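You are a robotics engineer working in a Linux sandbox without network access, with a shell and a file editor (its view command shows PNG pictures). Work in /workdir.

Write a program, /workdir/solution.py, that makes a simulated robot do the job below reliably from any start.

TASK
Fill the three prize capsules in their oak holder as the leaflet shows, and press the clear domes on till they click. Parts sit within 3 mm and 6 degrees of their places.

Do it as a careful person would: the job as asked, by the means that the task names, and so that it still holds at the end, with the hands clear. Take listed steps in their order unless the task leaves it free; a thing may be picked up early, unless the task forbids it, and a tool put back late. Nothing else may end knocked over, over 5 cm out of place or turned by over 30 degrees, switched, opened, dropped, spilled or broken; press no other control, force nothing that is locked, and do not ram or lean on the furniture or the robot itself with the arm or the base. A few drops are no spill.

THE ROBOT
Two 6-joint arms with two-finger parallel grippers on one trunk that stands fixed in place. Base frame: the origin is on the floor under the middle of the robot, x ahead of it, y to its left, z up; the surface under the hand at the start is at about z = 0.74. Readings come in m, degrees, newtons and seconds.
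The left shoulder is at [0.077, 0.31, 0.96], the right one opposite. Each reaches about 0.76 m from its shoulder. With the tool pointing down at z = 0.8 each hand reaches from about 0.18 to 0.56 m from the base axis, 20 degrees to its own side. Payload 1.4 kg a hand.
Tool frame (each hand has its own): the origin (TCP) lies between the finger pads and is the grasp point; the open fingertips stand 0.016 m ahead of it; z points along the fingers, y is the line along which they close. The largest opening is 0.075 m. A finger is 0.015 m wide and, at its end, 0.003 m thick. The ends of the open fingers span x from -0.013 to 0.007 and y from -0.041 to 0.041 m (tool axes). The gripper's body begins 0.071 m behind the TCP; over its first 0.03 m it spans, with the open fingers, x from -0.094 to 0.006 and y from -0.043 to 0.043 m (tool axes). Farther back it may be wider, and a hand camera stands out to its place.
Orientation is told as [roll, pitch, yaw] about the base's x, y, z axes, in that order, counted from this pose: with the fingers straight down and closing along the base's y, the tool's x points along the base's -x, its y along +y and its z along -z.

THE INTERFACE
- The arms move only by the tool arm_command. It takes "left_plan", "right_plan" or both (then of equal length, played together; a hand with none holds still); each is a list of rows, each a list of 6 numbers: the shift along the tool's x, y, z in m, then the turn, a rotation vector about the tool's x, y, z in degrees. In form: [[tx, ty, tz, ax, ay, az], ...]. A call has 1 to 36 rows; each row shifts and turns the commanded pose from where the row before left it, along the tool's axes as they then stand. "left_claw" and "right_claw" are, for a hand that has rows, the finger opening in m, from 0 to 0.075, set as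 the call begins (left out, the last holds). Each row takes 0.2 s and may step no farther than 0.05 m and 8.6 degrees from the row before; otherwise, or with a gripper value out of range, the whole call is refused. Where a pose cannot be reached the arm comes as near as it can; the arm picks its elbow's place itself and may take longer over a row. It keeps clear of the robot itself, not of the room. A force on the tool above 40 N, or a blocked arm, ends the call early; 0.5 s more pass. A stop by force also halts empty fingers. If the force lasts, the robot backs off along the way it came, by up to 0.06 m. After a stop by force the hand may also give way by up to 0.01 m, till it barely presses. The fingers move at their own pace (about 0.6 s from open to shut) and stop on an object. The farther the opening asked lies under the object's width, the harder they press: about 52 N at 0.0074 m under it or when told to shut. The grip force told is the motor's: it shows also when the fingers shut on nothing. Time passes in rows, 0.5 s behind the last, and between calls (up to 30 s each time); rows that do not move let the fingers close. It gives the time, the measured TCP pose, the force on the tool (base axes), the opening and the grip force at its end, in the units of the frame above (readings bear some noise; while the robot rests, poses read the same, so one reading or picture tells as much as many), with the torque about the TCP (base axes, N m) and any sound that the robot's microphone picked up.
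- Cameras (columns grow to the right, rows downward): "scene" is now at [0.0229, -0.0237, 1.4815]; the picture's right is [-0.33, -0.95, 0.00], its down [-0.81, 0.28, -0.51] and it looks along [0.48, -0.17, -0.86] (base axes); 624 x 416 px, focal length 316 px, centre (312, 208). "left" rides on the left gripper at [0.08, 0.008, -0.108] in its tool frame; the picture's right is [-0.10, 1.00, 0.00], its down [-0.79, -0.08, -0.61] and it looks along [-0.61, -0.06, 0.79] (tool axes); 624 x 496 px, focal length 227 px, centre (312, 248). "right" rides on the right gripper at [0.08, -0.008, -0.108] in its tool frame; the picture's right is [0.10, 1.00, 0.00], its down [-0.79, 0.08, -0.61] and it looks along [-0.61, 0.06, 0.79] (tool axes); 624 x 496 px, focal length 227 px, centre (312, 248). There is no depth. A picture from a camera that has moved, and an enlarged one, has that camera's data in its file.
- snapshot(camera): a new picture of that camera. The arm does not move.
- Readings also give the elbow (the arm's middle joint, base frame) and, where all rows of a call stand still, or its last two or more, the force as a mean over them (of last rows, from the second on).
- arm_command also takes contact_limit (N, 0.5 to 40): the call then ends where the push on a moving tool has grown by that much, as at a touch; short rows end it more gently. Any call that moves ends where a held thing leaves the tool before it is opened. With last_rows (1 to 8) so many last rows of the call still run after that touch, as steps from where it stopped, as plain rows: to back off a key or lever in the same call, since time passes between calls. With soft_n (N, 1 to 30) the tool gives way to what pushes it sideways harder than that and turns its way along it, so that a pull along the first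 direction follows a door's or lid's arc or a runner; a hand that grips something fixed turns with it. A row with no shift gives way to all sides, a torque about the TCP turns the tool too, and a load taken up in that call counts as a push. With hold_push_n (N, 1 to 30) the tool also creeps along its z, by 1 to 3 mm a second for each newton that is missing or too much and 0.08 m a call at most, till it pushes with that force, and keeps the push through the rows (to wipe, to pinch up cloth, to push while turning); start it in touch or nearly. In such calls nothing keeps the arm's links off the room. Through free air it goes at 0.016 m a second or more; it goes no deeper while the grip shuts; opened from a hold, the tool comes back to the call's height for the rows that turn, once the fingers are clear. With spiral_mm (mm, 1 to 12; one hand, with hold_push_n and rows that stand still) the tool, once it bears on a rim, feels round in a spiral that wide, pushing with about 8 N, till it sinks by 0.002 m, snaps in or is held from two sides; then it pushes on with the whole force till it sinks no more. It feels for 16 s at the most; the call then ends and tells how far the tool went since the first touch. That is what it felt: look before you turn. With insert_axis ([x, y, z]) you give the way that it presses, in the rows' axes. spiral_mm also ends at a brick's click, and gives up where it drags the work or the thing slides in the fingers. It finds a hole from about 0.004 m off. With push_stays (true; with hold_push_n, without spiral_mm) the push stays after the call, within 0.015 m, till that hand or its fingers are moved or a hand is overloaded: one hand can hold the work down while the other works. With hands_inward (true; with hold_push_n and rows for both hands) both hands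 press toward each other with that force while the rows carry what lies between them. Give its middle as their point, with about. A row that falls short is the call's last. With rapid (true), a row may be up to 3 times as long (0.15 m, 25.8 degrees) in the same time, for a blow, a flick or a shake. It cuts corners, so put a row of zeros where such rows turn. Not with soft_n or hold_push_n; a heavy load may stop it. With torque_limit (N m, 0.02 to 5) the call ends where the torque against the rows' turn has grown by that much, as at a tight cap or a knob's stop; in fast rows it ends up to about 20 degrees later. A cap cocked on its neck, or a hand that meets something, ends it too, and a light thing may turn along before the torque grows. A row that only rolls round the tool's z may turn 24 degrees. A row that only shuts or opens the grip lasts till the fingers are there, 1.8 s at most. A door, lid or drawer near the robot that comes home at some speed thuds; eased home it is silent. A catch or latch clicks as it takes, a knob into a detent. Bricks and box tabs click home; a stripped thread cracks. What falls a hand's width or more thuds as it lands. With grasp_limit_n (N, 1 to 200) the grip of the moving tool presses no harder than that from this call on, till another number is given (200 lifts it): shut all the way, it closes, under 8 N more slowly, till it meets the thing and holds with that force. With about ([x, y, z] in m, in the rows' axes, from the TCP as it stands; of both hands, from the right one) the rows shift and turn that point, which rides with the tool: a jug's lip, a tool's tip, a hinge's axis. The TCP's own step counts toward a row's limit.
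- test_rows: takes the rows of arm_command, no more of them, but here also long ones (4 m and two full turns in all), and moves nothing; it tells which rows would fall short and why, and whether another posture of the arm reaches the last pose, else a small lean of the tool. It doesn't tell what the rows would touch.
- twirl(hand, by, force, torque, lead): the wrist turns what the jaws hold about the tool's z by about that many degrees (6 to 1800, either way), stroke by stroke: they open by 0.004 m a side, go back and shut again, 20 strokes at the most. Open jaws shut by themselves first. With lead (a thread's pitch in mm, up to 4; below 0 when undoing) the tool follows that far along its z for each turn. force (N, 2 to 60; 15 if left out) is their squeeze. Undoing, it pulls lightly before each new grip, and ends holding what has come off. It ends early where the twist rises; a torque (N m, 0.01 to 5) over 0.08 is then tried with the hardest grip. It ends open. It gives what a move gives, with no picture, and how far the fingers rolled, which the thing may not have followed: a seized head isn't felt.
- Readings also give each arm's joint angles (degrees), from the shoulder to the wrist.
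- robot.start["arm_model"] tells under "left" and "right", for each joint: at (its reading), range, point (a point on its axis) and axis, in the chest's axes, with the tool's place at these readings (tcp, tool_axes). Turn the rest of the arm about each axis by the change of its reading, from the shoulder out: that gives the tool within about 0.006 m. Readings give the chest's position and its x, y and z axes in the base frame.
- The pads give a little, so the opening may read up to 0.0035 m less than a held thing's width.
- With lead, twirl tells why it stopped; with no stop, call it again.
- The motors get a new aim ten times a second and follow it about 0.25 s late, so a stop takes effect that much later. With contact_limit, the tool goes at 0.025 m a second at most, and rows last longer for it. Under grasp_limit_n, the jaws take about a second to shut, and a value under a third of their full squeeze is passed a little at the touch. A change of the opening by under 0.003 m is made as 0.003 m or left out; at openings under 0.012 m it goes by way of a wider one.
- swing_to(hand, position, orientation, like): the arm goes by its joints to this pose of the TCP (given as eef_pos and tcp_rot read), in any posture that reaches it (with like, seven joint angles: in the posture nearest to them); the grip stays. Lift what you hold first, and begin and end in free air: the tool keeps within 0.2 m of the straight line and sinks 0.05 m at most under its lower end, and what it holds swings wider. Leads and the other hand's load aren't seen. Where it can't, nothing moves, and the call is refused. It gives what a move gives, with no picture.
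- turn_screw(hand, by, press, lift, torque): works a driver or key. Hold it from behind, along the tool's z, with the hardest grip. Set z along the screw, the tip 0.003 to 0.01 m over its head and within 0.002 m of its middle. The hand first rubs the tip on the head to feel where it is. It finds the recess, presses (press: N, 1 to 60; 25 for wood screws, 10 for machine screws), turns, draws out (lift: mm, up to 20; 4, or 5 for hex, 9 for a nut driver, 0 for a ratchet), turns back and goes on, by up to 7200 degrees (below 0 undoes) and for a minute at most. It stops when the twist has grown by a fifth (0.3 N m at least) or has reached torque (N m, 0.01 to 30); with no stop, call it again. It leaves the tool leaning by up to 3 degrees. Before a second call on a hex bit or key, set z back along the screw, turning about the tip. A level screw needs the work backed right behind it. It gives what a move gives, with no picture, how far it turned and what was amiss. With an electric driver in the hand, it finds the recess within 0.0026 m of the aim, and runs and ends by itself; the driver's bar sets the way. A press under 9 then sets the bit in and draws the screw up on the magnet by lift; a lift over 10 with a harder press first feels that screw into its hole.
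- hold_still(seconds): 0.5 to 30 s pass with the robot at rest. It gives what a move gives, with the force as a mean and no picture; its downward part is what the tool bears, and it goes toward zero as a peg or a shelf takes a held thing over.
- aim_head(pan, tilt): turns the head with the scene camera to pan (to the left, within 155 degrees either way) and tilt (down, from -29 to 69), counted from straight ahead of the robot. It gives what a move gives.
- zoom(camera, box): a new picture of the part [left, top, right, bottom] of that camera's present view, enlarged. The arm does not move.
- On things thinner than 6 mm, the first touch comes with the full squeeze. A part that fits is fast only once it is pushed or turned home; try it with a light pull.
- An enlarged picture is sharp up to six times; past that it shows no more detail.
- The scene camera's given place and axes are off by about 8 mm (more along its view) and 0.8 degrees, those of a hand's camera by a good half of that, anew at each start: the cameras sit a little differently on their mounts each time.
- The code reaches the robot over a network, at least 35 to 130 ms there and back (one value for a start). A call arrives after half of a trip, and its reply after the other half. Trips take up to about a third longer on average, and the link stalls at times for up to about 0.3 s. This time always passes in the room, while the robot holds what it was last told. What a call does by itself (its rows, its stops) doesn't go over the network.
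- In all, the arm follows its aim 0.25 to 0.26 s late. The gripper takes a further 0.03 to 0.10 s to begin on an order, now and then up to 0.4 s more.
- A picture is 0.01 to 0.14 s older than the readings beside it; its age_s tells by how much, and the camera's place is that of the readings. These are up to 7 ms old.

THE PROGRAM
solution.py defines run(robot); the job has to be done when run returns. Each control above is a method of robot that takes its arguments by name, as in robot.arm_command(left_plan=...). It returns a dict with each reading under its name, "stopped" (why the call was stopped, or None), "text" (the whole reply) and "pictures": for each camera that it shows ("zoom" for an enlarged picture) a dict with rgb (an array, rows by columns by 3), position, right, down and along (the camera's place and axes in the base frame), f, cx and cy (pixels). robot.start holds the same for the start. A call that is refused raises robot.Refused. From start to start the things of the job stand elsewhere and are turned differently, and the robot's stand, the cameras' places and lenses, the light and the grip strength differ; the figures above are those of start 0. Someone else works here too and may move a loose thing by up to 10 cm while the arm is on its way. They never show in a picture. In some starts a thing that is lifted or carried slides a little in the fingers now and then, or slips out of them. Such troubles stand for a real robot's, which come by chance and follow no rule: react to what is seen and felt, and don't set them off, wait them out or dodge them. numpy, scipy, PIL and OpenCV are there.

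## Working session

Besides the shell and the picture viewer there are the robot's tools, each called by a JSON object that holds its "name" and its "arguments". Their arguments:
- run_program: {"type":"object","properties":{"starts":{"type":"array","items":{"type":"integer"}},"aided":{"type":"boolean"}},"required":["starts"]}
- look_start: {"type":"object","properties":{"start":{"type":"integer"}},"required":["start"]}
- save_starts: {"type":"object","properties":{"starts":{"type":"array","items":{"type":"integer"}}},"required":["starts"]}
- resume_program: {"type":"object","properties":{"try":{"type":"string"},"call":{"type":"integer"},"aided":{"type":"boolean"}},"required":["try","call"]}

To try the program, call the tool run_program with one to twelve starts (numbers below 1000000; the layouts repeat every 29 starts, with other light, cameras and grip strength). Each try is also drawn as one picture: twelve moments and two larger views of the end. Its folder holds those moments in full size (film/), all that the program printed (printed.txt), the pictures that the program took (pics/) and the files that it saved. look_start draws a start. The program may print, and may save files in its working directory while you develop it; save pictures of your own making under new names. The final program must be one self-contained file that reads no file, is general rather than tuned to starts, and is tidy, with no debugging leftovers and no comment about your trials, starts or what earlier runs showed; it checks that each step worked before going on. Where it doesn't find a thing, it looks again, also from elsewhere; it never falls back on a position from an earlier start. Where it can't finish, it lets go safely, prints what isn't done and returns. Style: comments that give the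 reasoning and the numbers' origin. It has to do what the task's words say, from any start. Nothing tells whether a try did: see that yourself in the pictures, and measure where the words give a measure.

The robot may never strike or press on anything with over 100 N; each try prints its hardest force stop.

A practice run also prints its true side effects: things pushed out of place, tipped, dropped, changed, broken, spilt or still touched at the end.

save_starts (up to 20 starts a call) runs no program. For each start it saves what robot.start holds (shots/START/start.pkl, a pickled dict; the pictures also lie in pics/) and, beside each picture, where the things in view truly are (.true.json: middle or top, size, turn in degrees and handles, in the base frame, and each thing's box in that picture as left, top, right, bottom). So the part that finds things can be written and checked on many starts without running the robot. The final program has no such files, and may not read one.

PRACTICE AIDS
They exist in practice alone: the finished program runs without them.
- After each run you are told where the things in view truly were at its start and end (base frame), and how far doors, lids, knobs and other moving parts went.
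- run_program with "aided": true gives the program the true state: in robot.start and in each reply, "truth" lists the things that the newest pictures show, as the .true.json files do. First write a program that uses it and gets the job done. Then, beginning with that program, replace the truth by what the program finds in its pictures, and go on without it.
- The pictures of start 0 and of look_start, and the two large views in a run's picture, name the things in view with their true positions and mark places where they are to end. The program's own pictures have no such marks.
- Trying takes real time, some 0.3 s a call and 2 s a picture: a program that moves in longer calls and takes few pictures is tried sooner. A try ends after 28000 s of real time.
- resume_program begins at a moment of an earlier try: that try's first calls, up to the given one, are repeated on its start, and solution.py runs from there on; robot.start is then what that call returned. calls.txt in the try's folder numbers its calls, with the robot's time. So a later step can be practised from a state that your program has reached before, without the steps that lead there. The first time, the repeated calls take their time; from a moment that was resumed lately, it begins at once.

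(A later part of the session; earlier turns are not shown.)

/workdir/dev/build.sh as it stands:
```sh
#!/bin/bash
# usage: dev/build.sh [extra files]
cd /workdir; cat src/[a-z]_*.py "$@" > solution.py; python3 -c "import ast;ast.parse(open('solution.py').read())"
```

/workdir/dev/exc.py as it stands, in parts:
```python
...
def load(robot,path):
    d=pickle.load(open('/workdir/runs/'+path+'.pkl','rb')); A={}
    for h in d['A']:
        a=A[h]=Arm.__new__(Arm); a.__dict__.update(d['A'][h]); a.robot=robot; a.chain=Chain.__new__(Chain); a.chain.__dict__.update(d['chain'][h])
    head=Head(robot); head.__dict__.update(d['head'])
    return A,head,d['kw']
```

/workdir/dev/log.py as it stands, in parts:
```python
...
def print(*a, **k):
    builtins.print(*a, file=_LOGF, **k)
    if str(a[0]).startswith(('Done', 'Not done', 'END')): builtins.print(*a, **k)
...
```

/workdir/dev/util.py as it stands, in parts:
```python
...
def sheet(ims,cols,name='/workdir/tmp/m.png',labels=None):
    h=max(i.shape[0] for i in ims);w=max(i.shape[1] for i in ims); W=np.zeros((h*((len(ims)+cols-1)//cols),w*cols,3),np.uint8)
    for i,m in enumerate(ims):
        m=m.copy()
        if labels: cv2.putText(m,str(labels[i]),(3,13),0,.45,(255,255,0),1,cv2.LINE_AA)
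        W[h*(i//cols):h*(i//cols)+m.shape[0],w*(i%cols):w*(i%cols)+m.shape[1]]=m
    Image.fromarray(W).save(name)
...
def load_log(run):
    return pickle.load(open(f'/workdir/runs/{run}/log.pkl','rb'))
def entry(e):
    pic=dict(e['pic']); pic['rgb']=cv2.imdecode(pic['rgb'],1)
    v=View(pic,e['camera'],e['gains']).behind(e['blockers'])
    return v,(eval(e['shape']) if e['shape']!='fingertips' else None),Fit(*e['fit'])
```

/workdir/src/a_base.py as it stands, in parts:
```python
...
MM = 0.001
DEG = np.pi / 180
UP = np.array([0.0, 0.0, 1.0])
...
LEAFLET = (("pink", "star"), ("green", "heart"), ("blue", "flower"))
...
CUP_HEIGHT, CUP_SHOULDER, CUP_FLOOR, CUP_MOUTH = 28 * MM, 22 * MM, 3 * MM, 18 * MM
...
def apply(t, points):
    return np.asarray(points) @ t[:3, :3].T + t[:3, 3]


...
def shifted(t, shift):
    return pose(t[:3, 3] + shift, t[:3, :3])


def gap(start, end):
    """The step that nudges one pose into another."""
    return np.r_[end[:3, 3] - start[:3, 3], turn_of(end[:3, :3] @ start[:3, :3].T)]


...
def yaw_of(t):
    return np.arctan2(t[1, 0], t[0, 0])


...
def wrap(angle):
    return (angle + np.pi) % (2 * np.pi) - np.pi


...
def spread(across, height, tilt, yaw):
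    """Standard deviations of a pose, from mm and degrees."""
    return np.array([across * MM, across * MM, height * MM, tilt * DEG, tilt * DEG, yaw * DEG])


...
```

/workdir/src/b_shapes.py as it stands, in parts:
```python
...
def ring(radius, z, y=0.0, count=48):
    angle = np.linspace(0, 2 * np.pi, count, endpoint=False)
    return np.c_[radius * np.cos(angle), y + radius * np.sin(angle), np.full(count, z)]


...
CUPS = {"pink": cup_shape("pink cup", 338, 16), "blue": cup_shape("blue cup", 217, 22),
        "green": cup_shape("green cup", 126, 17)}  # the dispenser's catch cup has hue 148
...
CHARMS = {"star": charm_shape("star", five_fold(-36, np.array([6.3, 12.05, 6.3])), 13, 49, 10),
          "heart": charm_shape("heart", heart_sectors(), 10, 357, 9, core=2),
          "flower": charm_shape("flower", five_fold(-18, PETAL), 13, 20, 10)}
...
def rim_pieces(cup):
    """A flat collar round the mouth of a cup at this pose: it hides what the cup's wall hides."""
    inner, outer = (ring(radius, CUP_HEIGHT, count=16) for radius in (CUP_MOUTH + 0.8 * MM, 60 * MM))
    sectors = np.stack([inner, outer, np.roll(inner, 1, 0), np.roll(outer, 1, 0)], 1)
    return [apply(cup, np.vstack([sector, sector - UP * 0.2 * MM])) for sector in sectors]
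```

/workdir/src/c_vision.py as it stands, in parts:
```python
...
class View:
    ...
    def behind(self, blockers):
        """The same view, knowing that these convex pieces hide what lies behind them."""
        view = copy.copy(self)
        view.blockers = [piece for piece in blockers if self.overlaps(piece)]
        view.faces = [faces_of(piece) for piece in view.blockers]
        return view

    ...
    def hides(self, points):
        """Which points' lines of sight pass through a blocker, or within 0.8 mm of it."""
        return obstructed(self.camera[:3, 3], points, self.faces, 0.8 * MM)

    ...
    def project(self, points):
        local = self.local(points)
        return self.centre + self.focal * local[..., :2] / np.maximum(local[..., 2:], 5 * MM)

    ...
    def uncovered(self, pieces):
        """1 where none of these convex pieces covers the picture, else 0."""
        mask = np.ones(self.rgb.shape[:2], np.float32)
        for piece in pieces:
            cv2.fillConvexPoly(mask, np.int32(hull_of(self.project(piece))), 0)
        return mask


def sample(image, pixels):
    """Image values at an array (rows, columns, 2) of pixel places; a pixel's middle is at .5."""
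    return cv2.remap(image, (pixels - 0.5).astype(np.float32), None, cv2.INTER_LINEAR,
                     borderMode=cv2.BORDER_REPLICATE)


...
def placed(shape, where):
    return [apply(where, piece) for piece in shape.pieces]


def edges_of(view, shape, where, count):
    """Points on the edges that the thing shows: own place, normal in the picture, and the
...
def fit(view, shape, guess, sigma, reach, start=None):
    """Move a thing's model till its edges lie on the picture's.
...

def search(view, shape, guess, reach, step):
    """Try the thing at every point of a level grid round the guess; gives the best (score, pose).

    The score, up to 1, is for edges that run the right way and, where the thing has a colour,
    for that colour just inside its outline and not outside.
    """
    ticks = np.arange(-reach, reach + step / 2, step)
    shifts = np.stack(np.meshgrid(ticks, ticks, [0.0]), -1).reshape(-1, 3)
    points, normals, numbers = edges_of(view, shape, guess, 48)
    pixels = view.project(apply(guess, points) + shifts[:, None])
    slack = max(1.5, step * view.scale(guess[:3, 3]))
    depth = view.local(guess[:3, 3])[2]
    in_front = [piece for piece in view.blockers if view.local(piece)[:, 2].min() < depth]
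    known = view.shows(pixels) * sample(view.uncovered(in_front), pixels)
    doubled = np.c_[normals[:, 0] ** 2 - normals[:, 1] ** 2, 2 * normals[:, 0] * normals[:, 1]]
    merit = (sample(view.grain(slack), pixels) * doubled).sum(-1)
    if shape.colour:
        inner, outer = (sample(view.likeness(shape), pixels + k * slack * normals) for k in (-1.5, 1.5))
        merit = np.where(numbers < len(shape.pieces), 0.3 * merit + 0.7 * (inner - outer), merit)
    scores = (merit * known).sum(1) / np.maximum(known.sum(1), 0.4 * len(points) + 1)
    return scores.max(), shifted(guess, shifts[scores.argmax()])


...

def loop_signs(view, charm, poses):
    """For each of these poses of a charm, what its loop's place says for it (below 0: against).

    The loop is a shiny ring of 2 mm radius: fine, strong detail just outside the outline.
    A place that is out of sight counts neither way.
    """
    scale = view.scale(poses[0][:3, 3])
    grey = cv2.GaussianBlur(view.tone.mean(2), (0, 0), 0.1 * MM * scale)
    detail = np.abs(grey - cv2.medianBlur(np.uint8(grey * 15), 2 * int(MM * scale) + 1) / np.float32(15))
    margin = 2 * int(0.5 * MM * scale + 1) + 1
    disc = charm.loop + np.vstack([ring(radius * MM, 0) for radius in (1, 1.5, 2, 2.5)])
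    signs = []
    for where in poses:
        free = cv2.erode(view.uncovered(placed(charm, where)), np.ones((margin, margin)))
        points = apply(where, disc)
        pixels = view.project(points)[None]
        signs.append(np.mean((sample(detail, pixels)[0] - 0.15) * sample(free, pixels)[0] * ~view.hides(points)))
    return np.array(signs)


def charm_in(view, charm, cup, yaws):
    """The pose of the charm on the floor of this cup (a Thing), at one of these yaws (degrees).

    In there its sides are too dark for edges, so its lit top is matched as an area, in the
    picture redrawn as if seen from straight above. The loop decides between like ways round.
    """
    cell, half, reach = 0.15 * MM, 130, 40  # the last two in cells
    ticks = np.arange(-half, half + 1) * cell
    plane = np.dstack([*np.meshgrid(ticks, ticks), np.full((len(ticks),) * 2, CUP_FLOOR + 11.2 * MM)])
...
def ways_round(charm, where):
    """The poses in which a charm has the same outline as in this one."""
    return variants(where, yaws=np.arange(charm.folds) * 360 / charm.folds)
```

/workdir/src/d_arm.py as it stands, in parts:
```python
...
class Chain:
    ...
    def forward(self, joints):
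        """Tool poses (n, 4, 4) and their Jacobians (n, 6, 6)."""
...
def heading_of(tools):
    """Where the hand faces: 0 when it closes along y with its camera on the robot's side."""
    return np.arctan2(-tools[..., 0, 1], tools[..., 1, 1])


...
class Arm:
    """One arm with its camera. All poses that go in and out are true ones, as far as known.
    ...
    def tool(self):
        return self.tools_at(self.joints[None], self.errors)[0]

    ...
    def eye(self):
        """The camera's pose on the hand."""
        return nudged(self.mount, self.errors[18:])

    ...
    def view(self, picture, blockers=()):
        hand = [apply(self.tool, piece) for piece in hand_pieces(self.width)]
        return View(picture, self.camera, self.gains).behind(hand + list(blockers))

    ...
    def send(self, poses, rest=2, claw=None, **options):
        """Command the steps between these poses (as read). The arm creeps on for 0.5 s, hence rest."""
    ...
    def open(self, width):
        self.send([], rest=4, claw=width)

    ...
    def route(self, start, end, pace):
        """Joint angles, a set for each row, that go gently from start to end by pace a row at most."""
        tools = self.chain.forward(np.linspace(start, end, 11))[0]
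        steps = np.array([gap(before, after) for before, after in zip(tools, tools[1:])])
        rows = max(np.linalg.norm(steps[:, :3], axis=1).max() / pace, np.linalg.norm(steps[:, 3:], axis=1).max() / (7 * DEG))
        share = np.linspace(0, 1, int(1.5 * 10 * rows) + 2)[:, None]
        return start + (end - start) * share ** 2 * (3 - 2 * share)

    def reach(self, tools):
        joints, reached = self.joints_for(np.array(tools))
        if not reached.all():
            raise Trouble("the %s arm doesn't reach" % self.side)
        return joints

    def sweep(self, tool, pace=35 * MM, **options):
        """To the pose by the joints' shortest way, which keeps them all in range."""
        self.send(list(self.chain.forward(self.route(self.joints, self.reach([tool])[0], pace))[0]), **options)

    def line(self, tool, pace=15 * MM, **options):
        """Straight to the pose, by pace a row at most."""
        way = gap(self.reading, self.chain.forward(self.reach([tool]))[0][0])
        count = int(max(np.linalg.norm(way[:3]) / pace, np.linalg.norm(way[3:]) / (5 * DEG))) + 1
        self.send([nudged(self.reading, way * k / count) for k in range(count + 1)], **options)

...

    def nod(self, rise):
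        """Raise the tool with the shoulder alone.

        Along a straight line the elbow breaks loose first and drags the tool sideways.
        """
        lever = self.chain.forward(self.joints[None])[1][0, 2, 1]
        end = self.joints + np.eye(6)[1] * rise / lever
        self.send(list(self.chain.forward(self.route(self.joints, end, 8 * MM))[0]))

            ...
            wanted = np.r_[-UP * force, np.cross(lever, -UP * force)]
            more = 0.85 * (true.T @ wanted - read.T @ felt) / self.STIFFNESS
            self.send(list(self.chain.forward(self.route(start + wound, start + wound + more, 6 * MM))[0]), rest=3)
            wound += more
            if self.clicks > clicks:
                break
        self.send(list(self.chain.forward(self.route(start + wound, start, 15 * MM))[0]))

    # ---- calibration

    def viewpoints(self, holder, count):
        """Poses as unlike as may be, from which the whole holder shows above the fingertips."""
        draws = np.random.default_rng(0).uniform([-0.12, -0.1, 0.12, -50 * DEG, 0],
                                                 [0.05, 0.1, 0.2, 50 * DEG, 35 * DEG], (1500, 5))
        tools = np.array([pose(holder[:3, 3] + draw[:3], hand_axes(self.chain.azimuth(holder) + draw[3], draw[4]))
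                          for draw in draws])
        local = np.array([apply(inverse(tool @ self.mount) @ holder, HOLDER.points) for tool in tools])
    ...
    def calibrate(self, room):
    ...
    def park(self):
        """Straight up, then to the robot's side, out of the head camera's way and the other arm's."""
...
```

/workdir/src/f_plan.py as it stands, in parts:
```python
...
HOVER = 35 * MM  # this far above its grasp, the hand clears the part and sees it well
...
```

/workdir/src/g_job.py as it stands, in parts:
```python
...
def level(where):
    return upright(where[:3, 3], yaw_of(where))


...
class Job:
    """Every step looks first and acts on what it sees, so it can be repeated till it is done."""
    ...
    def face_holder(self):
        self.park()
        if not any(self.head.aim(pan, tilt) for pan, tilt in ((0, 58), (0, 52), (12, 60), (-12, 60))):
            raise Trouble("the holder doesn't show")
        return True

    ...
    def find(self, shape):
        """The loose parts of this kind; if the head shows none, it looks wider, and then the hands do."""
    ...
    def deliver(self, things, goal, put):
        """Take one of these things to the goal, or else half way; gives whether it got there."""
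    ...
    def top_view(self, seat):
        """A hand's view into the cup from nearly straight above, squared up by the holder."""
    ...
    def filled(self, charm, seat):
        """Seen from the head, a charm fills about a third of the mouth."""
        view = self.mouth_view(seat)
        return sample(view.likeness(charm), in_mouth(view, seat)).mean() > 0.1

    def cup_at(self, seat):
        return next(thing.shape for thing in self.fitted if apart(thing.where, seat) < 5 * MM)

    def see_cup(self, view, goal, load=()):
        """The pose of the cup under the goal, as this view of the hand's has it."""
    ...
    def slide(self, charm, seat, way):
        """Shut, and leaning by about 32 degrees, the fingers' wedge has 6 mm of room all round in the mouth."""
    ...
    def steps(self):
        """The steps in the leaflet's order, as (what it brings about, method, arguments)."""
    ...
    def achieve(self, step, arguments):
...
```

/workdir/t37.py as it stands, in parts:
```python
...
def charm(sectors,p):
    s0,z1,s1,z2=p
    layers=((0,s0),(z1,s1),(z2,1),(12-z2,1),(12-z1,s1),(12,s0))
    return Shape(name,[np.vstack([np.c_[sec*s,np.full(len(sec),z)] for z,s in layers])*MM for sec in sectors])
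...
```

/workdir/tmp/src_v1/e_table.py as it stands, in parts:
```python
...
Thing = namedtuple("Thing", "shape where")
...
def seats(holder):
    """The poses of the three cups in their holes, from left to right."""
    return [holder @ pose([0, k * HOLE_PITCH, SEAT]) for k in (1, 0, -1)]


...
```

```bash
cd /workdir && cat > t44.py <<'E'
exec(open('dev/util.py').read())
D=[]
for d in pickle.load(open('tmp/incup.pkl','rb')):
    v,sh,f=entry(d['e'])
    if d['tilt']>5: continue
    w=charm_in(v.behind([]),sh,Thing(CUPS[[a for a,b in LEAFLET if b==sh.name][0]],d['cup']),range(360//sh.folds))
    w=min(ways_round(sh,w),key=lambda p:abs(gap(p,d['true'])[5]))
    D.append(dict(e=d['e'],id=d['id'],w=w,ctx='cuphead' if d['head'] else 'cuphand'))
for run in sorted(glob.glob('runs/0[12]*/log.pkl')):
    run=run.split('/')[1]
    try: L=load_log(run)
    except Exception as x: continue
    for i,e in enumerate(L):
        if not e['shape'].startswith('CHARMS') or not e.get('truth'): continue
        if run>='023' and e['who'].endswith('charm_in'): ctx='cuphand' if e['camera'][2,3]<1.2 else 'cuphead'; e=dict(e,blockers=rim_pieces(e['cup']))
        elif e['who'].endswith('close_up'): ctx='tablehead'
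        elif e['who'].endswith('reach_for/sight'): ctx='tablehand'
        else: continue
        v,sh,f=entry(e); T=[t for t in e['truth'] if sh.name in t['name']]
        if not T: continue
        t=T[0]; w=f.where
        if ctx.startswith('table'): w=level(fit(v,sh,w,spread(3,.5,.3,8),1.5*MM).where)
        w=min(ways_round(sh,w),key=lambda p:abs(wrap(yaw_of(p)-(t['yaw']+90)*DEG)))
        if abs(wrap(yaw_of(w)-(t['yaw']+90)*DEG))>12*DEG: print('skip',run,i); continue
        D.append(dict(e={k:e[k] for k in('pic','camera','gains','blockers','shape','fit')},id=f'{run[:3]}_{run[9:]}#{i}',w=w,ctx=ctx))
pickle.dump(D,open('tmp/loops.pkl','wb'))
import collections; print(collections.Counter((d['ctx'],d['e']['shape']) for d in D))
E
python3 t44.py
cat > t45.py <<'E'
exec(open('dev/util.py').read())
D=pickle.load(open('tmp/loops.pkl','rb')); ims=[];lab=[]; seen={}
for d in D:
    v,sh,f=entry(d['e']); key=(d['ctx'],sh.name,d['id'].split('#')[0]); seen[key]=seen.get(key,0)+1
    if seen[key]>(3 if d['ctx'].startswith('cup') else 1): continue
    t=np.arange(-50,51)*.1*MM; P=np.dstack([*np.meshgrid(t,t),0*np.ones((101,101))])+sh.loop
    im=np.clip(255*(sample(v.rgb,v.project(apply(d['w'],P)))/255)**.7,0,255).astype(np.uint8); im[50,50]=(0,255,255)
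    ims.append(im); lab.append(d['ctx'][:1]+d['ctx'][-4:]+d['id'][1:6])
o=np.argsort(lab); sheet([ims[i] for i in o],14,labels=[lab[i] for i in o]); print(len(ims))
E
python3 t45.py
```

```text
Traceback (most recent call last):
  File "/workdir/t44.py", line 14, in <module>
    if not e['shape'].startswith('CHARMS') or not e.get('truth'): continue
           ~^^^^^^^^^
TypeError: string indices must be integers, not 'str'
Traceback (most recent call last):
  File "/workdir/t45.py", line 2, in <module>
    D=pickle.load(open('tmp/loops.pkl','rb')); ims=[];lab=[]; seen={}
                  ~~~~^^^^^^^^^^^^^^^^^^^^^^
FileNotFoundError: [Errno 2] No such file or directory: 'tmp/loops.pkl'
```

View /workdir/tmp/m.png

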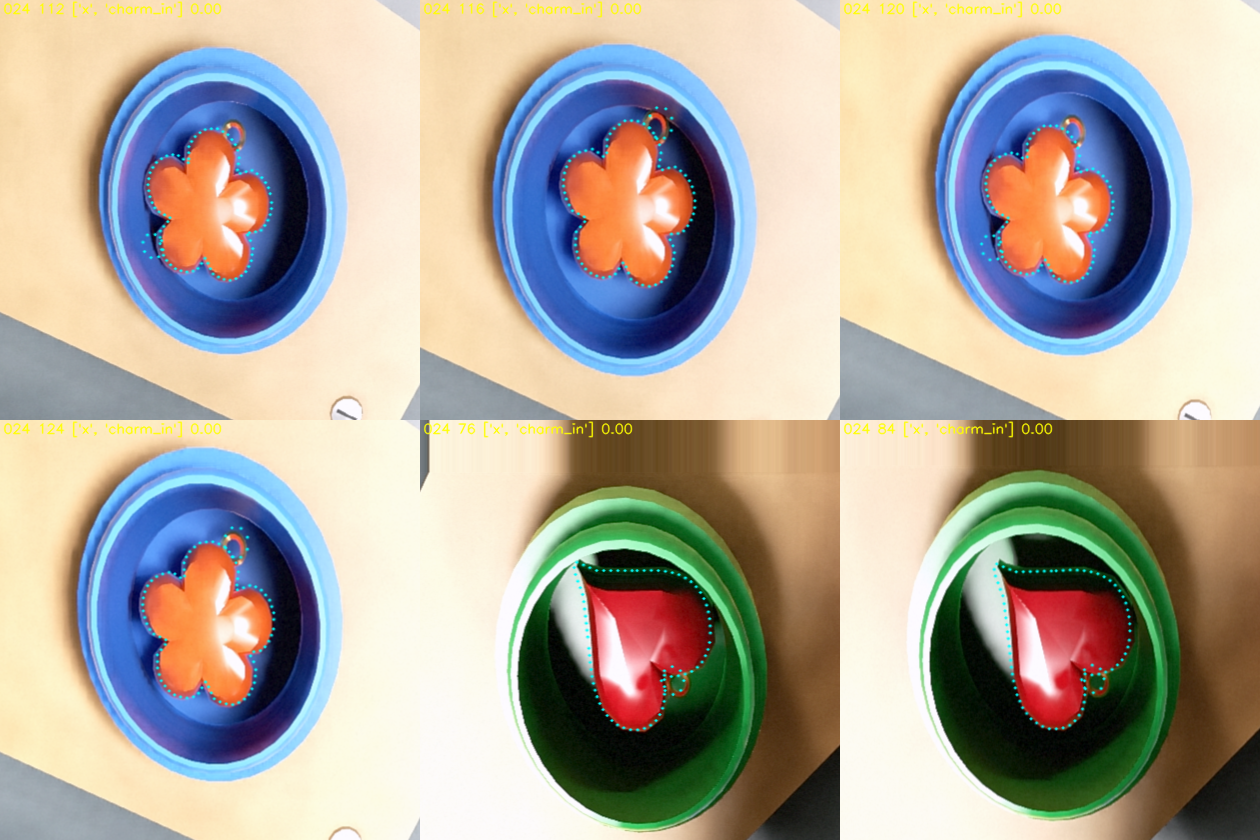

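```bash
cd /workdir && sed -i "s/        if not e\['shape'\].startswith('CHARMS') or/        if not isinstance(e,dict) or not str(e.get('shape')).startswith('CHARMS') or/" t44.py && python3 t44.py && python3 t45.py
```

```text
Counter({('tablehand', "CHARMS['star']"): 21, ('tablehead', "CHARMS['star']"): 19, ('tablehand', "CHARMS['heart']"): 19, ('tablehand', "CHARMS['flower']"): 19, ('cuphead', "CHARMS['flower']"): 15, ('cuphand', "CHARMS['star']"): 14, ('cuphand', "CHARMS['heart']"): 14, ('cuphand', "CHARMS['flower']"): 14, ('tablehead', "CHARMS['heart']"): 10, ('tablehead', "CHARMS['flower']"): 10, ('cuphead', "CHARMS['star']"): 8, ('cuphead', "CHARMS['heart']"): 6})
92
```

View /workdir/tmp/m.png

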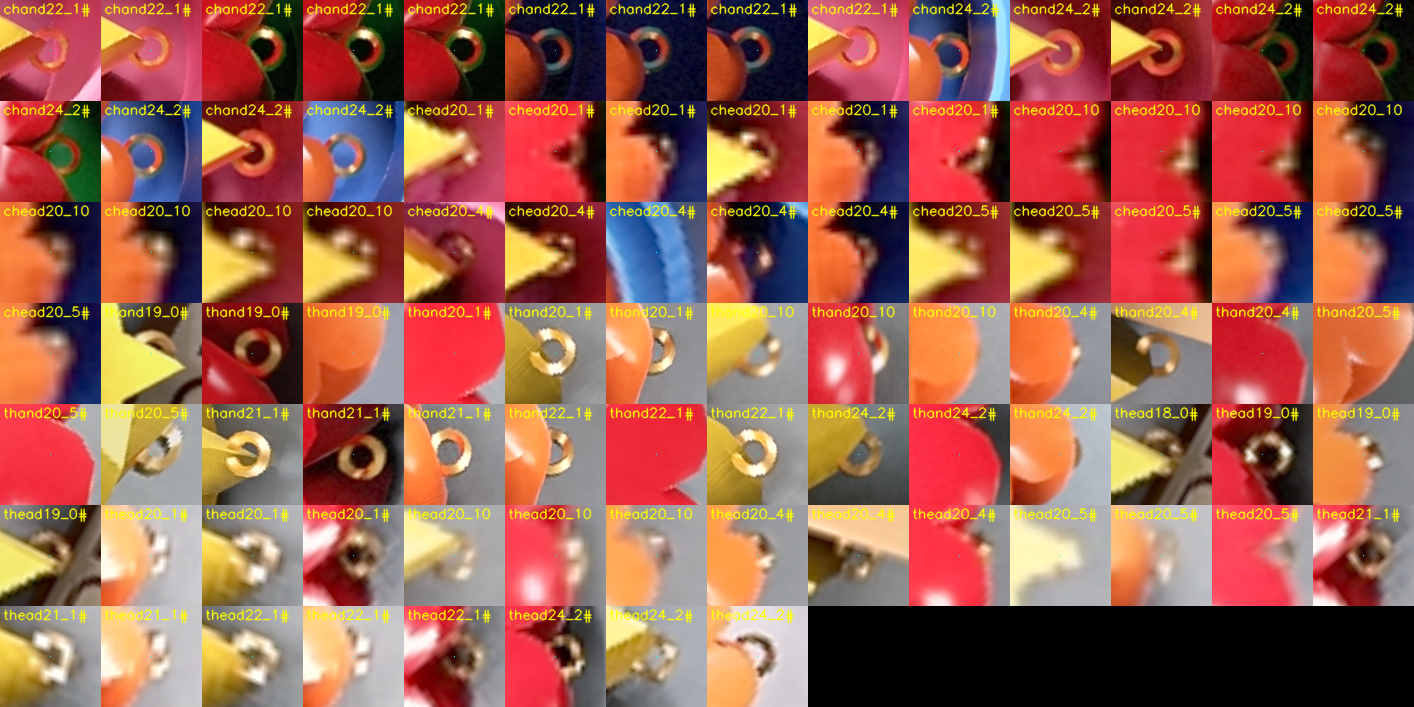

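```bash
cd /workdir && cat > t46.py <<'E'
exec(open('dev/util.py').read())
D=pickle.load(open('tmp/loops.pkl','rb'))
def ring_signs(view,charm,poses,cap=1.0,base=0.12,dr=0.85):
    ticks=np.arange(-1,1.1,.25)*MM
    shifts=np.stack(np.meshgrid(ticks,ticks,[0.0]),-1).reshape(-1,1,3)
    signs=[]
    for where in poses:
        pts=[apply(where,charm.loop+shifts+ring(r*MM,0,count=32)) for r in (1.75-dr,1.75,1.75+dr)]
        inner,on,outer=(sample(view.tone,view.project(p)) for p in pts)
        ridge=np.sqrt(np.maximum(((on-inner)*(on-outer)).sum(-1),0))
        free=sample(view.uncovered(placed(charm,where)),view.project(pts[1]))*~view.hides(pts[1].reshape(-1,3)).reshape(ridge.shape)
        signs.append(((np.minimum(ridge,cap)-base)*free).mean(1).max())
    return np.array(signs)
import collections
R=collections.defaultdict(list)
for d in D:
    v,sh,f=entry(d['e'])
    if sh.folds==1: continue
    P=ways_round(sh,d['w'])
    a=loop_signs(v,sh,P); b=ring_signs(v,sh,P); c=ring_signs(v,sh,P,.6,.15)
    R[d['ctx']].append([(x[0]-x[1:].max()) for x in(a,b,c,a+b)])
    if d['ctx'] in('cuphand','tablehead'): print(d['id'],d['ctx'],sh.name,np.round(a*100),np.round(b*100),np.round(c*100))
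for k,r in R.items(): r=np.array(r); print(k,len(r),'wrong',(r<=0).sum(0),'min',r.min(0),'median',np.median(r,0))
E
python3 t46.py
```

```text
022_1#28 cuphand star [ 7.  0. -1. -5. -4.] [66.  6.  4. 14. 29.] [34.  3.  2.  7. 15.]
022_1#32 cuphand star [17.  0.  0. -2. -7.] [73. 10.  0. 21.  5.] [37.  5.  0. 11. -0.]
022_1#36 cuphand star [ 9. -0.  0. -0. -5.] [72. 16.  5. 27. 13.] [37.  8.  3. 15.  3.]
022_1#40 cuphand star [15.  0.  0. -4. -7.] [72.  0.  2. 17. 17.] [37.  0.  2.  6.  6.]
022_1#44 cuphand star [16.  0.  0. -4. -7.] [73.  0.  0. 13. 18.] [37.  0.  0.  7.  8.]
022_1#48 cuphand star [15.  0.  0. -3. -7.] [73.  0.  3. 20. 13.] [37.  0.  2.  8.  5.]
022_1#52 cuphand star [19. -3. -6. -4. -5.] [68. 19. 10. 11. 24.] [35. 10.  3.  5. 11.]
022_1#108 cuphand flower [52. -1. -3. -5. -4.] [63. 29. 33. 12. 15.] [32. 16. 19.  4.  9.]
022_1#112 cuphand flower [47. -4. -5.  3. -2.] [59. 16. 18. 15. 24.] [30. 12.  6.  3. 12.]
022_1#116 cuphand flower [50. -5. -4.  6. -4.] [63. 14. 13. 19. 19.] [32.  8.  5.  6.  7.]
022_1#120 cuphand flower [43. -4. -5. -3. -2.] [60.  9. 19.  4. 17.] [31.  5.  9. -3.  9.]
022_1#124 cuphand flower [41. -4. -5. -2. -0.] [60. 13. 19. 10. 19.] [31.  8.  8.  1. 10.]
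022_1#128 cuphand flower [45.  3. -4. -5. -5.] [63. 35. 14. 17. 12.] [32. 19.  6. 10.  7.]
022_1#132 cuphand flower [43. -4. -5. -4. -5.] [60. 23. 21. 18. 13.] [31. 11.  9.  4.  5.]
018_0#41 tablehead star [23. -3. -3. -1. -5.] [38. 16. -2. 10. -4.] [20.  5. -4.  3. -6.]
018_0#43 tablehead star [20. -3. -5. -1. -5.] [42. 15.  1.  8. -2.] [21.  5. -1.  2. -5.]
018_0#45 tablehead star [23. -3. -4. -1. -5.] [38. 15. -2. 10. -4.] [20.  4. -4.  3. -6.]
018_0#47 tablehead star [23. -3. -4. -1. -5.] [38. 15. -2.  9. -5.] [20.  4. -4.  3. -7.]
018_0#49 tablehead star [20. -3. -4. -1. -5.] [41. 14. -0.  8. -2.] [21.  4. -2.  3. -5.]
018_0#51 tablehead star [18. -3. -4. -2. -5.] [43. 12.  3.  8. -2.] [23.  3. -0.  3. -5.]
018_0#53 tablehead star [28. -2. -4. -1. -5.] [39. 16.  2.  5. -3.] [21.  8. -1.  1. -5.]
019_0#42 tablehead star [31. -3. -3. -0. -5.] [45. 14. -1. 11. -3.] [23.  3. -3.  4. -6.]
019_0#62 tablehead flower [-0. -5. -3. -2. -6.] [20. -6. 12. -1. -5.] [11. -7.  9. -3. -7.]
020_1#48 tablehead star [13. -5. -5. -2. -5.] [55. -3. -5. -2. -5.] [28. -4. -6. -3. -6.]
020_1#68 tablehead flower [ 6. -6. -1. -7. -2.] [21. -3. -1. -6. -0.] [12. -5. -1. -8. -1.]
020_10#37 tablehead star [ 5. -6. -4. -6. -6.] [40. -6. 11.  1. -4.] [21. -7.  7. -1. -5.]
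020_10#59 tablehead flower [ 4. -6. -7. -4. -8.] [32. -6. -3. -4. -6.] [18. -7. -4. -5. -8.]
020_4#37 tablehead star [10. -4. -4. -1.  0.] [16. -4. -4.  3.  0.] [ 9. -5. -7.  0.  0.]
020_4#57 tablehead flower [-0. -5. -3. -2. -6.] [ 9. -6. 13. -4. -6.] [ 4. -7.  8. -5. -8.]
020_5#37 tablehead star [-0. -6. -4. -5. -4.] [-2. -5. -4. -4. -4.] [-3. -6. -5. -4. -5.]
020_5#40 tablehead star [-1. -5. -4. -4. -6.] [-2. -5. -3. -4. -4.] [-2. -6. -4. -4. -5.]
020_5#43 tablehead star [-0. -5. -4. -5. -5.] [-1. -5. -3. -4. -4.] [-1. -6. -4. -5. -5.]
020_5#61 tablehead flower [ 2. -2. -2. -7. -0.] [13. -0. -2. -6.  0.] [ 5. -1. -3. -7.  0.]
021_1#52 tablehead star [18. -5. -5. -1. -6.] [57. -3. -5. -2. -5.] [29. -4. -6. -3. -6.]
021_1#65 tablehead star [19. -5. -5. -1. -6.] [49. -4. -5. -1. -5.] [25. -4. -6. -1. -6.]
021_1#78 tablehead star [17. -4. -6. -1. -6.] [48. -3. -5.  1. -5.] [26. -4. -7.  0. -6.]
021_1#91 tablehead flower [ 6. -5. -1. -7. -2.] [21. -1.  0. -3. -1.] [10. -4. -0. -5. -1.]
021_1#104 tablehead flower [ 4. -6. -1. -7. -3.] [18. -2. -1. -6.  2.] [11. -3. -1. -8.  0.]
021_1#117 tablehead flower [ 7. -6. -2. -7. -2.] [21. -1. -1. -6. -0.] [11. -3. -1. -8. -0.]
022_1#20 tablehead star [12. -3. -5. -2. -5.] [56. -2. -5. -2. -4.] [29. -3. -6. -3. -5.]
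022_1#100 tablehead flower [10. -6. -1. -7. -3.] [23. -5. -1. -6. -1.] [14. -6. -1. -7. -2.]
024_2#20 tablehead star [ 8. -4. -3. -5. -2.] [42. 15.  4. -5.  4.] [24.  8. -1. -6.  1.]
024_2#28 cuphand star [77. -5.  1. -3. -2.] [70.  8.  9. 20. 33.] [35.  0.  4.  8. 19.]
024_2#32 cuphand star [27. -5.  0.  0. -4.] [71.  7.  5. 15. 25.] [36.  0.  2.  8. 14.]
024_2#36 cuphand star [60. -7. -6.  0. -2.] [74.  6. 21. 25. 17.] [38. -1.  8. 12.  9.]
024_2#40 cuphand star [45. -0.  1. -7. -6.] [71. 12. 10.  4. 14.] [36.  5.  5. -1.  8.]
024_2#44 cuphand star [62. -6. -4. -4. -4.] [71.  6. 18. 20. 10.] [36. -1.  9. 11.  5.]
024_2#48 cuphand star [30.  1.  0. -1. -5.] [72. 27.  5. 22. 19.] [36. 12.  3. 10.  9.]
024_2#52 cuphand star [50. -5. -5. -5. -3.] [67.  5. 19. 11. 18.] [34.  0.  7.  2.  8.]
024_2#100 tablehead flower [32. -5. -1.  1. -7.] [54. -4.  4.  5. -4.] [28. -7. -1.  0. -6.]
024_2#108 cuphand flower [12. -4.  3. -1. -6.] [63. 19. 12.  7.  9.] [32.  7.  4.  0.  3.]
024_2#112 cuphand flower [16. -0. 25. -4. -7.] [61. 19. 13.  2. -4.] [31.  6.  3. -3. -7.]
024_2#116 cuphand flower [35.  0.  8. -5. -6.] [61. 29. 30.  0. 12.] [31. 15. 12. -4.  4.]
024_2#120 cuphand flower [18.  2. 20. -3. -7.] [60. 19.  8.  6. -6.] [31.  5.  0. -1. -8.]
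024_2#124 cuphand flower [19.  2.  6. -2. -6.] [62. 23. 24.  3. 13.] [32. 12. 10. -3.  8.]
024_2#128 cuphand flower [32.  0.  7. -4. -5.] [45. 22. 40.  1. 16.] [22. 11. 18. -4.  6.]
024_2#132 cuphand flower [23.  1.  8. -4. -6.] [58. 24. 27.  3.  6.] [30. 12. 12. -4.  2.]
cuphead 23 wrong [ 3 14 14  8] min [-0.01 -0.26 -0.11 -0.27] median [ 0.03 -0.   -0.02  0.02]
cuphand 28 wrong [2 0 0 0] min [-0.09  0.05  0.04  0.3 ] median [0.27 0.43 0.23 0.74]
tablehead 29 wrong [0 1 1 1] min [ 0.02 -0.04 -0.04 -0.01] median [0.11 0.23 0.16 0.44]
tablehand 40 wrong [3 5 5 5] min [-0.   -0.3  -0.15 -0.29] median [0.39 0.36 0.17 0.79]
```

```bash
cd /workdir && python3 - <<'E'
import re
p='src/c_vision.py'; s=open(p).read()
a=s.index('def loop_signs'); b=s.index('def charm_in')
s=s[:a]+'''def loop_signs(view, charm, poses):
    """For each of these poses of a charm, what its loop's place says for it (below 0: against).

    The loop is a shiny ring of 1.75 mm radius. From afar it is a glint just outside the outline,
    from near by a ridge that runs all the way round. What is out of sight counts neither way.
    """
    scale = view.scale(poses[0][:3, 3])
    grey = cv2.GaussianBlur(view.tone.mean(2), (0, 0), 0.1 * MM * scale)
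    glint = np.abs(grey - cv2.medianBlur(np.uint8(grey * 15), 2 * int(MM * scale) + 1) / np.float32(15))
    margin = np.ones((2 * int(0.5 * MM * scale + 1) + 1,) * 2)
    shifts = level_grid(1 * MM, 0.25 * MM)[:, None]
    signs = []
    for where in poses:
        rings = [apply(where, charm.loop + shifts + ring(r * MM, 0, count=32)) for r in (0.9, 1.75, 2.6)]
        pixels, free = view.project(rings[1]), view.uncovered(placed(charm, where))
        in_sight = ~view.hides(rings[1].reshape(-1, 3)).reshape(pixels.shape[:2])
        inner, on, outer = (sample(view.tone, view.project(points)) for points in rings)
        ridge = np.sqrt(np.clip(((on - inner) * (on - outer)).sum(-1), 0, 1))
        as_ring = np.mean((ridge - 0.12) * sample(free, pixels) * in_sight, 1).max()
        as_glint = np.mean((sample(glint, pixels) - 0.15) * sample(cv2.erode(free, margin), pixels) * in_sight)
        signs.append(as_glint + 0.6 * as_ring)
    return np.array(signs)


'''+s[b:]
s=s.replace('''    ticks = np.arange(-reach, reach + step / 2, step)
    shifts = np.stack(np.meshgrid(ticks, ticks, [0.0]), -1).reshape(-1, 3)
    points, normals, numbers = edges_of(view, shape, guess, 48)''','''    shifts = level_grid(reach, step)
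    points, normals, numbers = edges_of(view, shape, guess, 48)''')
s=s.replace('''def search(view, shape''','''def level_grid(reach, step):
    ticks = np.arange(-reach, reach + step / 2, step)
    return np.stack(np.meshgrid(ticks, ticks, [0.0]), -1).reshape(-1, 3)


def search(view, shape''')
open(p,'w').write(s)

p='src/d_arm.py'; s=open(p).read()
a=s.index('    def nod(self'); b=s.index('    # ---- calibration')
s=s[:a]+'''    def wind(self, step, pace=8 * MM):
        """Move the joints' aims by this step; after three still rows the force reads as a mean."""
        self.send(self.route(self.joints, self.joints + step, pace), rest=3)

    def nod(self, rise):
        """Raise the tool with the shoulder alone.

        Along a straight line the elbow breaks loose first and drags the tool sideways.
        """
        self.wind(np.eye(6)[1] * rise / self.chain.forward(self.joints[None])[1][0, 2, 1])

    def bear(self, force, lever=(0, 0, 0)):
        """Push straight down, at this offset from the TCP; gives the joints' step that it took.

        The joints are springs. A command straight down would push outward too, with half the
        force, so each joint is wound up by just the torque that the straight push asks of it.
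        """
        bent = self.bent(self.joints[None], self.errors)[0]
        read, true = self.chain.forward(np.array([self.joints, self.joints + bent]))[1]
        felt = -np.r_[self.reply[self.side + "_mean force"], self.reply[self.side + "_wrist_torque"]]
        wanted = np.r_[-UP * force, np.cross(lever, -UP * force)]
        step = 0.85 * (true.T @ wanted - read.T @ felt) / self.STIFFNESS
        self.wind(step)
        return step

    def rub(self, way):
        """From just above a thing, press on it with some 2 N, slide it that way and leave it."""
        self.nod(-6 * MM)
        end = self.tool[:3, 3] + way
        for _ in range(12):
            miss = (end - self.tool[:3, 3]) * [1, 1, 0]
            if np.linalg.norm(miss) < 0.4 * MM or miss @ way < 0:
                break
            self.line(shifted(self.tool, 0.85 * miss), pace=2 * MM, rest=3)
        self.bear(0)  # joints left wound up would drag the thing on as the load comes off
        self.nod(12 * MM)
        self.line(shifted(self.tool, UP * HOVER))

    def press(self, point, forces):
        """Push straight down on a point of the held thing with each force in turn; gives whether it clicked."""
        lever, wound, clicks = point - self.tool[:3, 3], np.zeros(6), self.clicks
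        try:
            for force in forces:
                if self.clicks == clicks:
                    wound += self.bear(force, lever)
        except Trouble:  # the jolt of the click may stop the arm, which then backs off by itself
            return self.clicks > clicks
        self.wind(-wound, 15 * MM)
        return self.clicks > clicks

'''+s[b:]
s=s.replace('''        """Joint angles, a set for each row, that go gently from start to end by pace a row at most."""''','''        """Poses, one for each row, that take the joints gently from start to end, by pace a row at most."""''')
s=s.replace('''        rows = max(np.linalg.norm(steps[:, :3], axis=1).max() / pace, np.linalg.norm(steps[:, 3:], axis=1).max() / (7 * DEG))
        share = np.linspace(0, 1, int(1.5 * 10 * rows) + 2)[:, None]
        return start + (end - start) * share ** 2 * (3 - 2 * share)''','''        rows = len(steps) * np.max(np.linalg.norm(steps.reshape(-1, 2, 3), axis=2) / [pace, 7 * DEG])
        share = np.linspace(0, 1, int(1.5 * rows) + 2)[:, None]  # midway it is half again as fast
        return list(self.chain.forward(start + (end - start) * share ** 2 * (3 - 2 * share))[0])''')
s=s.replace('''self.send(list(self.chain.forward(self.route(self.joints, self.reach([tool])[0], pace))[0]), **options)''','''self.send(self.route(self.joints, self.reach([tool])[0], pace), **options)''')
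open(p,'w').write(s)
E
sed -i 's/a=loop_signs(v,sh,P); b=ring_signs(v,sh,P); c=ring_signs(v,sh,P,.6,.15)/a=b=c=loop_signs(v,sh,P)/' t46.py; python3 t46.py | tail -4
cat > dev/ex9.py <<'E'

def _rub(self, way):
    p0 = self.tool[:3, 3]; mode = STATE['mode']
    show = lambda tag: print('      RUB', tag, (self.tool[:3, 3] - p0) / MM, self.reply[self.side + '_mean force'])
    self.nod(-mode * MM); show('down'); end = self.tool[:3, 3] + way
    for _ in range(12):
        miss = (end - self.tool[:3, 3]) * [1, 1, 0]
        if np.linalg.norm(miss) < 0.4 * MM or miss @ way < 0: break
        self.line(shifted(self.tool, 0.85 * miss), pace=2 * MM, rest=3)
    show('moved'); self.bear(0); show('relaxed')
    self.nod(12 * MM); show('up')
    self.line(shifted(self.tool, UP * HOVER))
Arm.rub = _rub
def look_into(job, charm, seat):
    view = job.top_view(seat); cup = Thing(job.cup_at(seat), job.see_cup(view, seat)); return cup.where, charm_in(view, charm, cup, range(360 // charm.folds))
def _run(robot):
    job = Job(robot); rng = np.random.default_rng(1)
    job.face_holder()
    for arm in job.arms: job.calibrate(arm)
    for (colour, name), seat in list(zip(LEAFLET, seats(job.head.holder))):
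        charm = CHARMS[name]
        job.achieve(job.fit_cup, (CUPS[colour], seat))
        job.deliver(job.find(charm), shifted(seat, UP * CUP_HEIGHT), job.put_charm)
        job.filled(charm, seat)
        cup, where = look_into(job, charm, seat)
        for k in range(6):
            try:
                a = rng.uniform(0, 6.28); STATE['mode'] = (6, 7, 5)[k // 2]
                way = (cup[:3, 3] + (k % 2 == 0) * 3 * MM * np.r_[np.cos(a), np.sin(a), 0] - where[:3, 3]) * [1, 1, 0]
                job.slide(Thing(charm, where), seat, way); old = where; heading = heading_of([a for a in job.arms if not a.parked][0].tool)
                cup, where = look_into(job, charm, seat)
                print('SLIDE', name, 'mode', STATE['mode'], 'heading %.0f' % (heading / DEG), 'wanted', way[:2] / MM, 'got', gap(old, where)[:2] / MM, 'turn %.1f' % (gap(old, where)[5] / DEG), 'err %.1f' % (np.linalg.norm(way[:2] - gap(old, where)[:2]) / MM))
            except Trouble as e: print('SLIDE trouble', e)
    job.park()
E
dev/build.sh dev/log.py dev/ex9.py
```

```text
cuphead 23 wrong [6 6 6 6] min [-0.17 -0.17 -0.17 -0.34] median [0.03 0.03 0.03 0.05]
cuphand 28 wrong [0 0 0 0] min [0.2  0.2  0.2  0.41] median [0.53 0.53 0.53 1.05]
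tablehead 29 wrong [0 0 0 0] min [0.   0.   0.   0.01] median [0.29 0.29 0.29 0.58]
tablehand 40 wrong [5 5 5 5] min [-0.17 -0.17 -0.17 -0.34] median [0.62 0.62 0.62 1.24]
```

{"name": "run_program", "arguments": {"starts": [3], "aided": true}}

```text
start 3: the program ran to its end; ended at 1042 s after 631 calls; force stops 0; side effects: none; picture: runs/025_start3/film.png
truly, at the start (base frame, m): capsule cup middle [0.342, 0.296, 0.754], turned -42.0 degrees; puffy star charm middle [0.531, -0.028, 0.746], turned 28.0 degrees; capsule cup middle [0.454, 0.291, 0.754], turned 119.0 degrees; puffy heart charm middle [0.357, 0.004, 0.746], turned 118.0 degrees; capsule cup middle [0.535, 0.244, 0.754], turned 60.0 degrees; puffy flower charm middle [0.34, 0.089, 0.746], turned 54.0 degrees; capsule dome middle [0.566, 0.118, 0.754], turned -143.0 degrees; capsule dome middle [0.502, -0.204, 0.754], turned 42.0 degrees; capsule dome middle [0.521, -0.094, 0.754], turned 71.0 degrees; dispenser tube middle [0.505, 0.445, 0.781], turned -90.0 degrees; gumball bead middle [0.425, 0.495, 0.764], turned -90.0 degrees; gumball bead middle [0.425, 0.545, 0.764], turned -90.0 degrees; bead rest middle [0.425, 0.545, 0.747], turned -90.0 degrees; puffy butterfly charm middle [0.551, 0.04, 0.746], turned -78.0 degrees; dispenser lid middle [0.505, 0.52, 0.746], turned -90.0 degrees; gumball bead middle [0.425, 0.595, 0.764], turned -90.0 degrees
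truly, at the end (base frame, m): capsule cup middle [0.459, 0.146, 0.765], turned -65.0 degrees; puffy star charm middle [0.462, 0.147, 0.76], turned -56.0 degrees; capsule cup middle [0.461, 0.069, 0.765], turned 90.0 degrees; puffy heart charm middle [0.462, 0.069, 0.76], turned -90.0 degrees; capsule cup middle [0.46, -0.004, 0.765], turned 29.0 degrees; puffy flower charm middle [0.46, -0.001, 0.76], turned -81.0 degrees; capsule dome middle [0.566, 0.118, 0.754], turned -143.0 degrees; capsule dome middle [0.502, -0.204, 0.754], turned 42.0 degrees; capsule dome middle [0.521, -0.094, 0.754], turned 71.0 degrees; gumball bead middle [0.425, 0.545, 0.764], turned -90.0 degrees; gumball bead middle [0.425, 0.495, 0.764], turned -90.0 degrees; gumball bead middle [0.425, 0.595, 0.764], turned -90.0 degrees; bead rest middle [0.425, 0.545, 0.747], turned -90.0 degrees; dispenser tube middle [0.505, 0.445, 0.781], turned -90.0 degrees; dispenser lid middle [0.505, 0.52, 0.746], turned -90.0 degrees; catch cup middle [0.505, 0.595, 0.749], turned -90.0 degrees
END calls 631 t 1042.1 cpu 123
```

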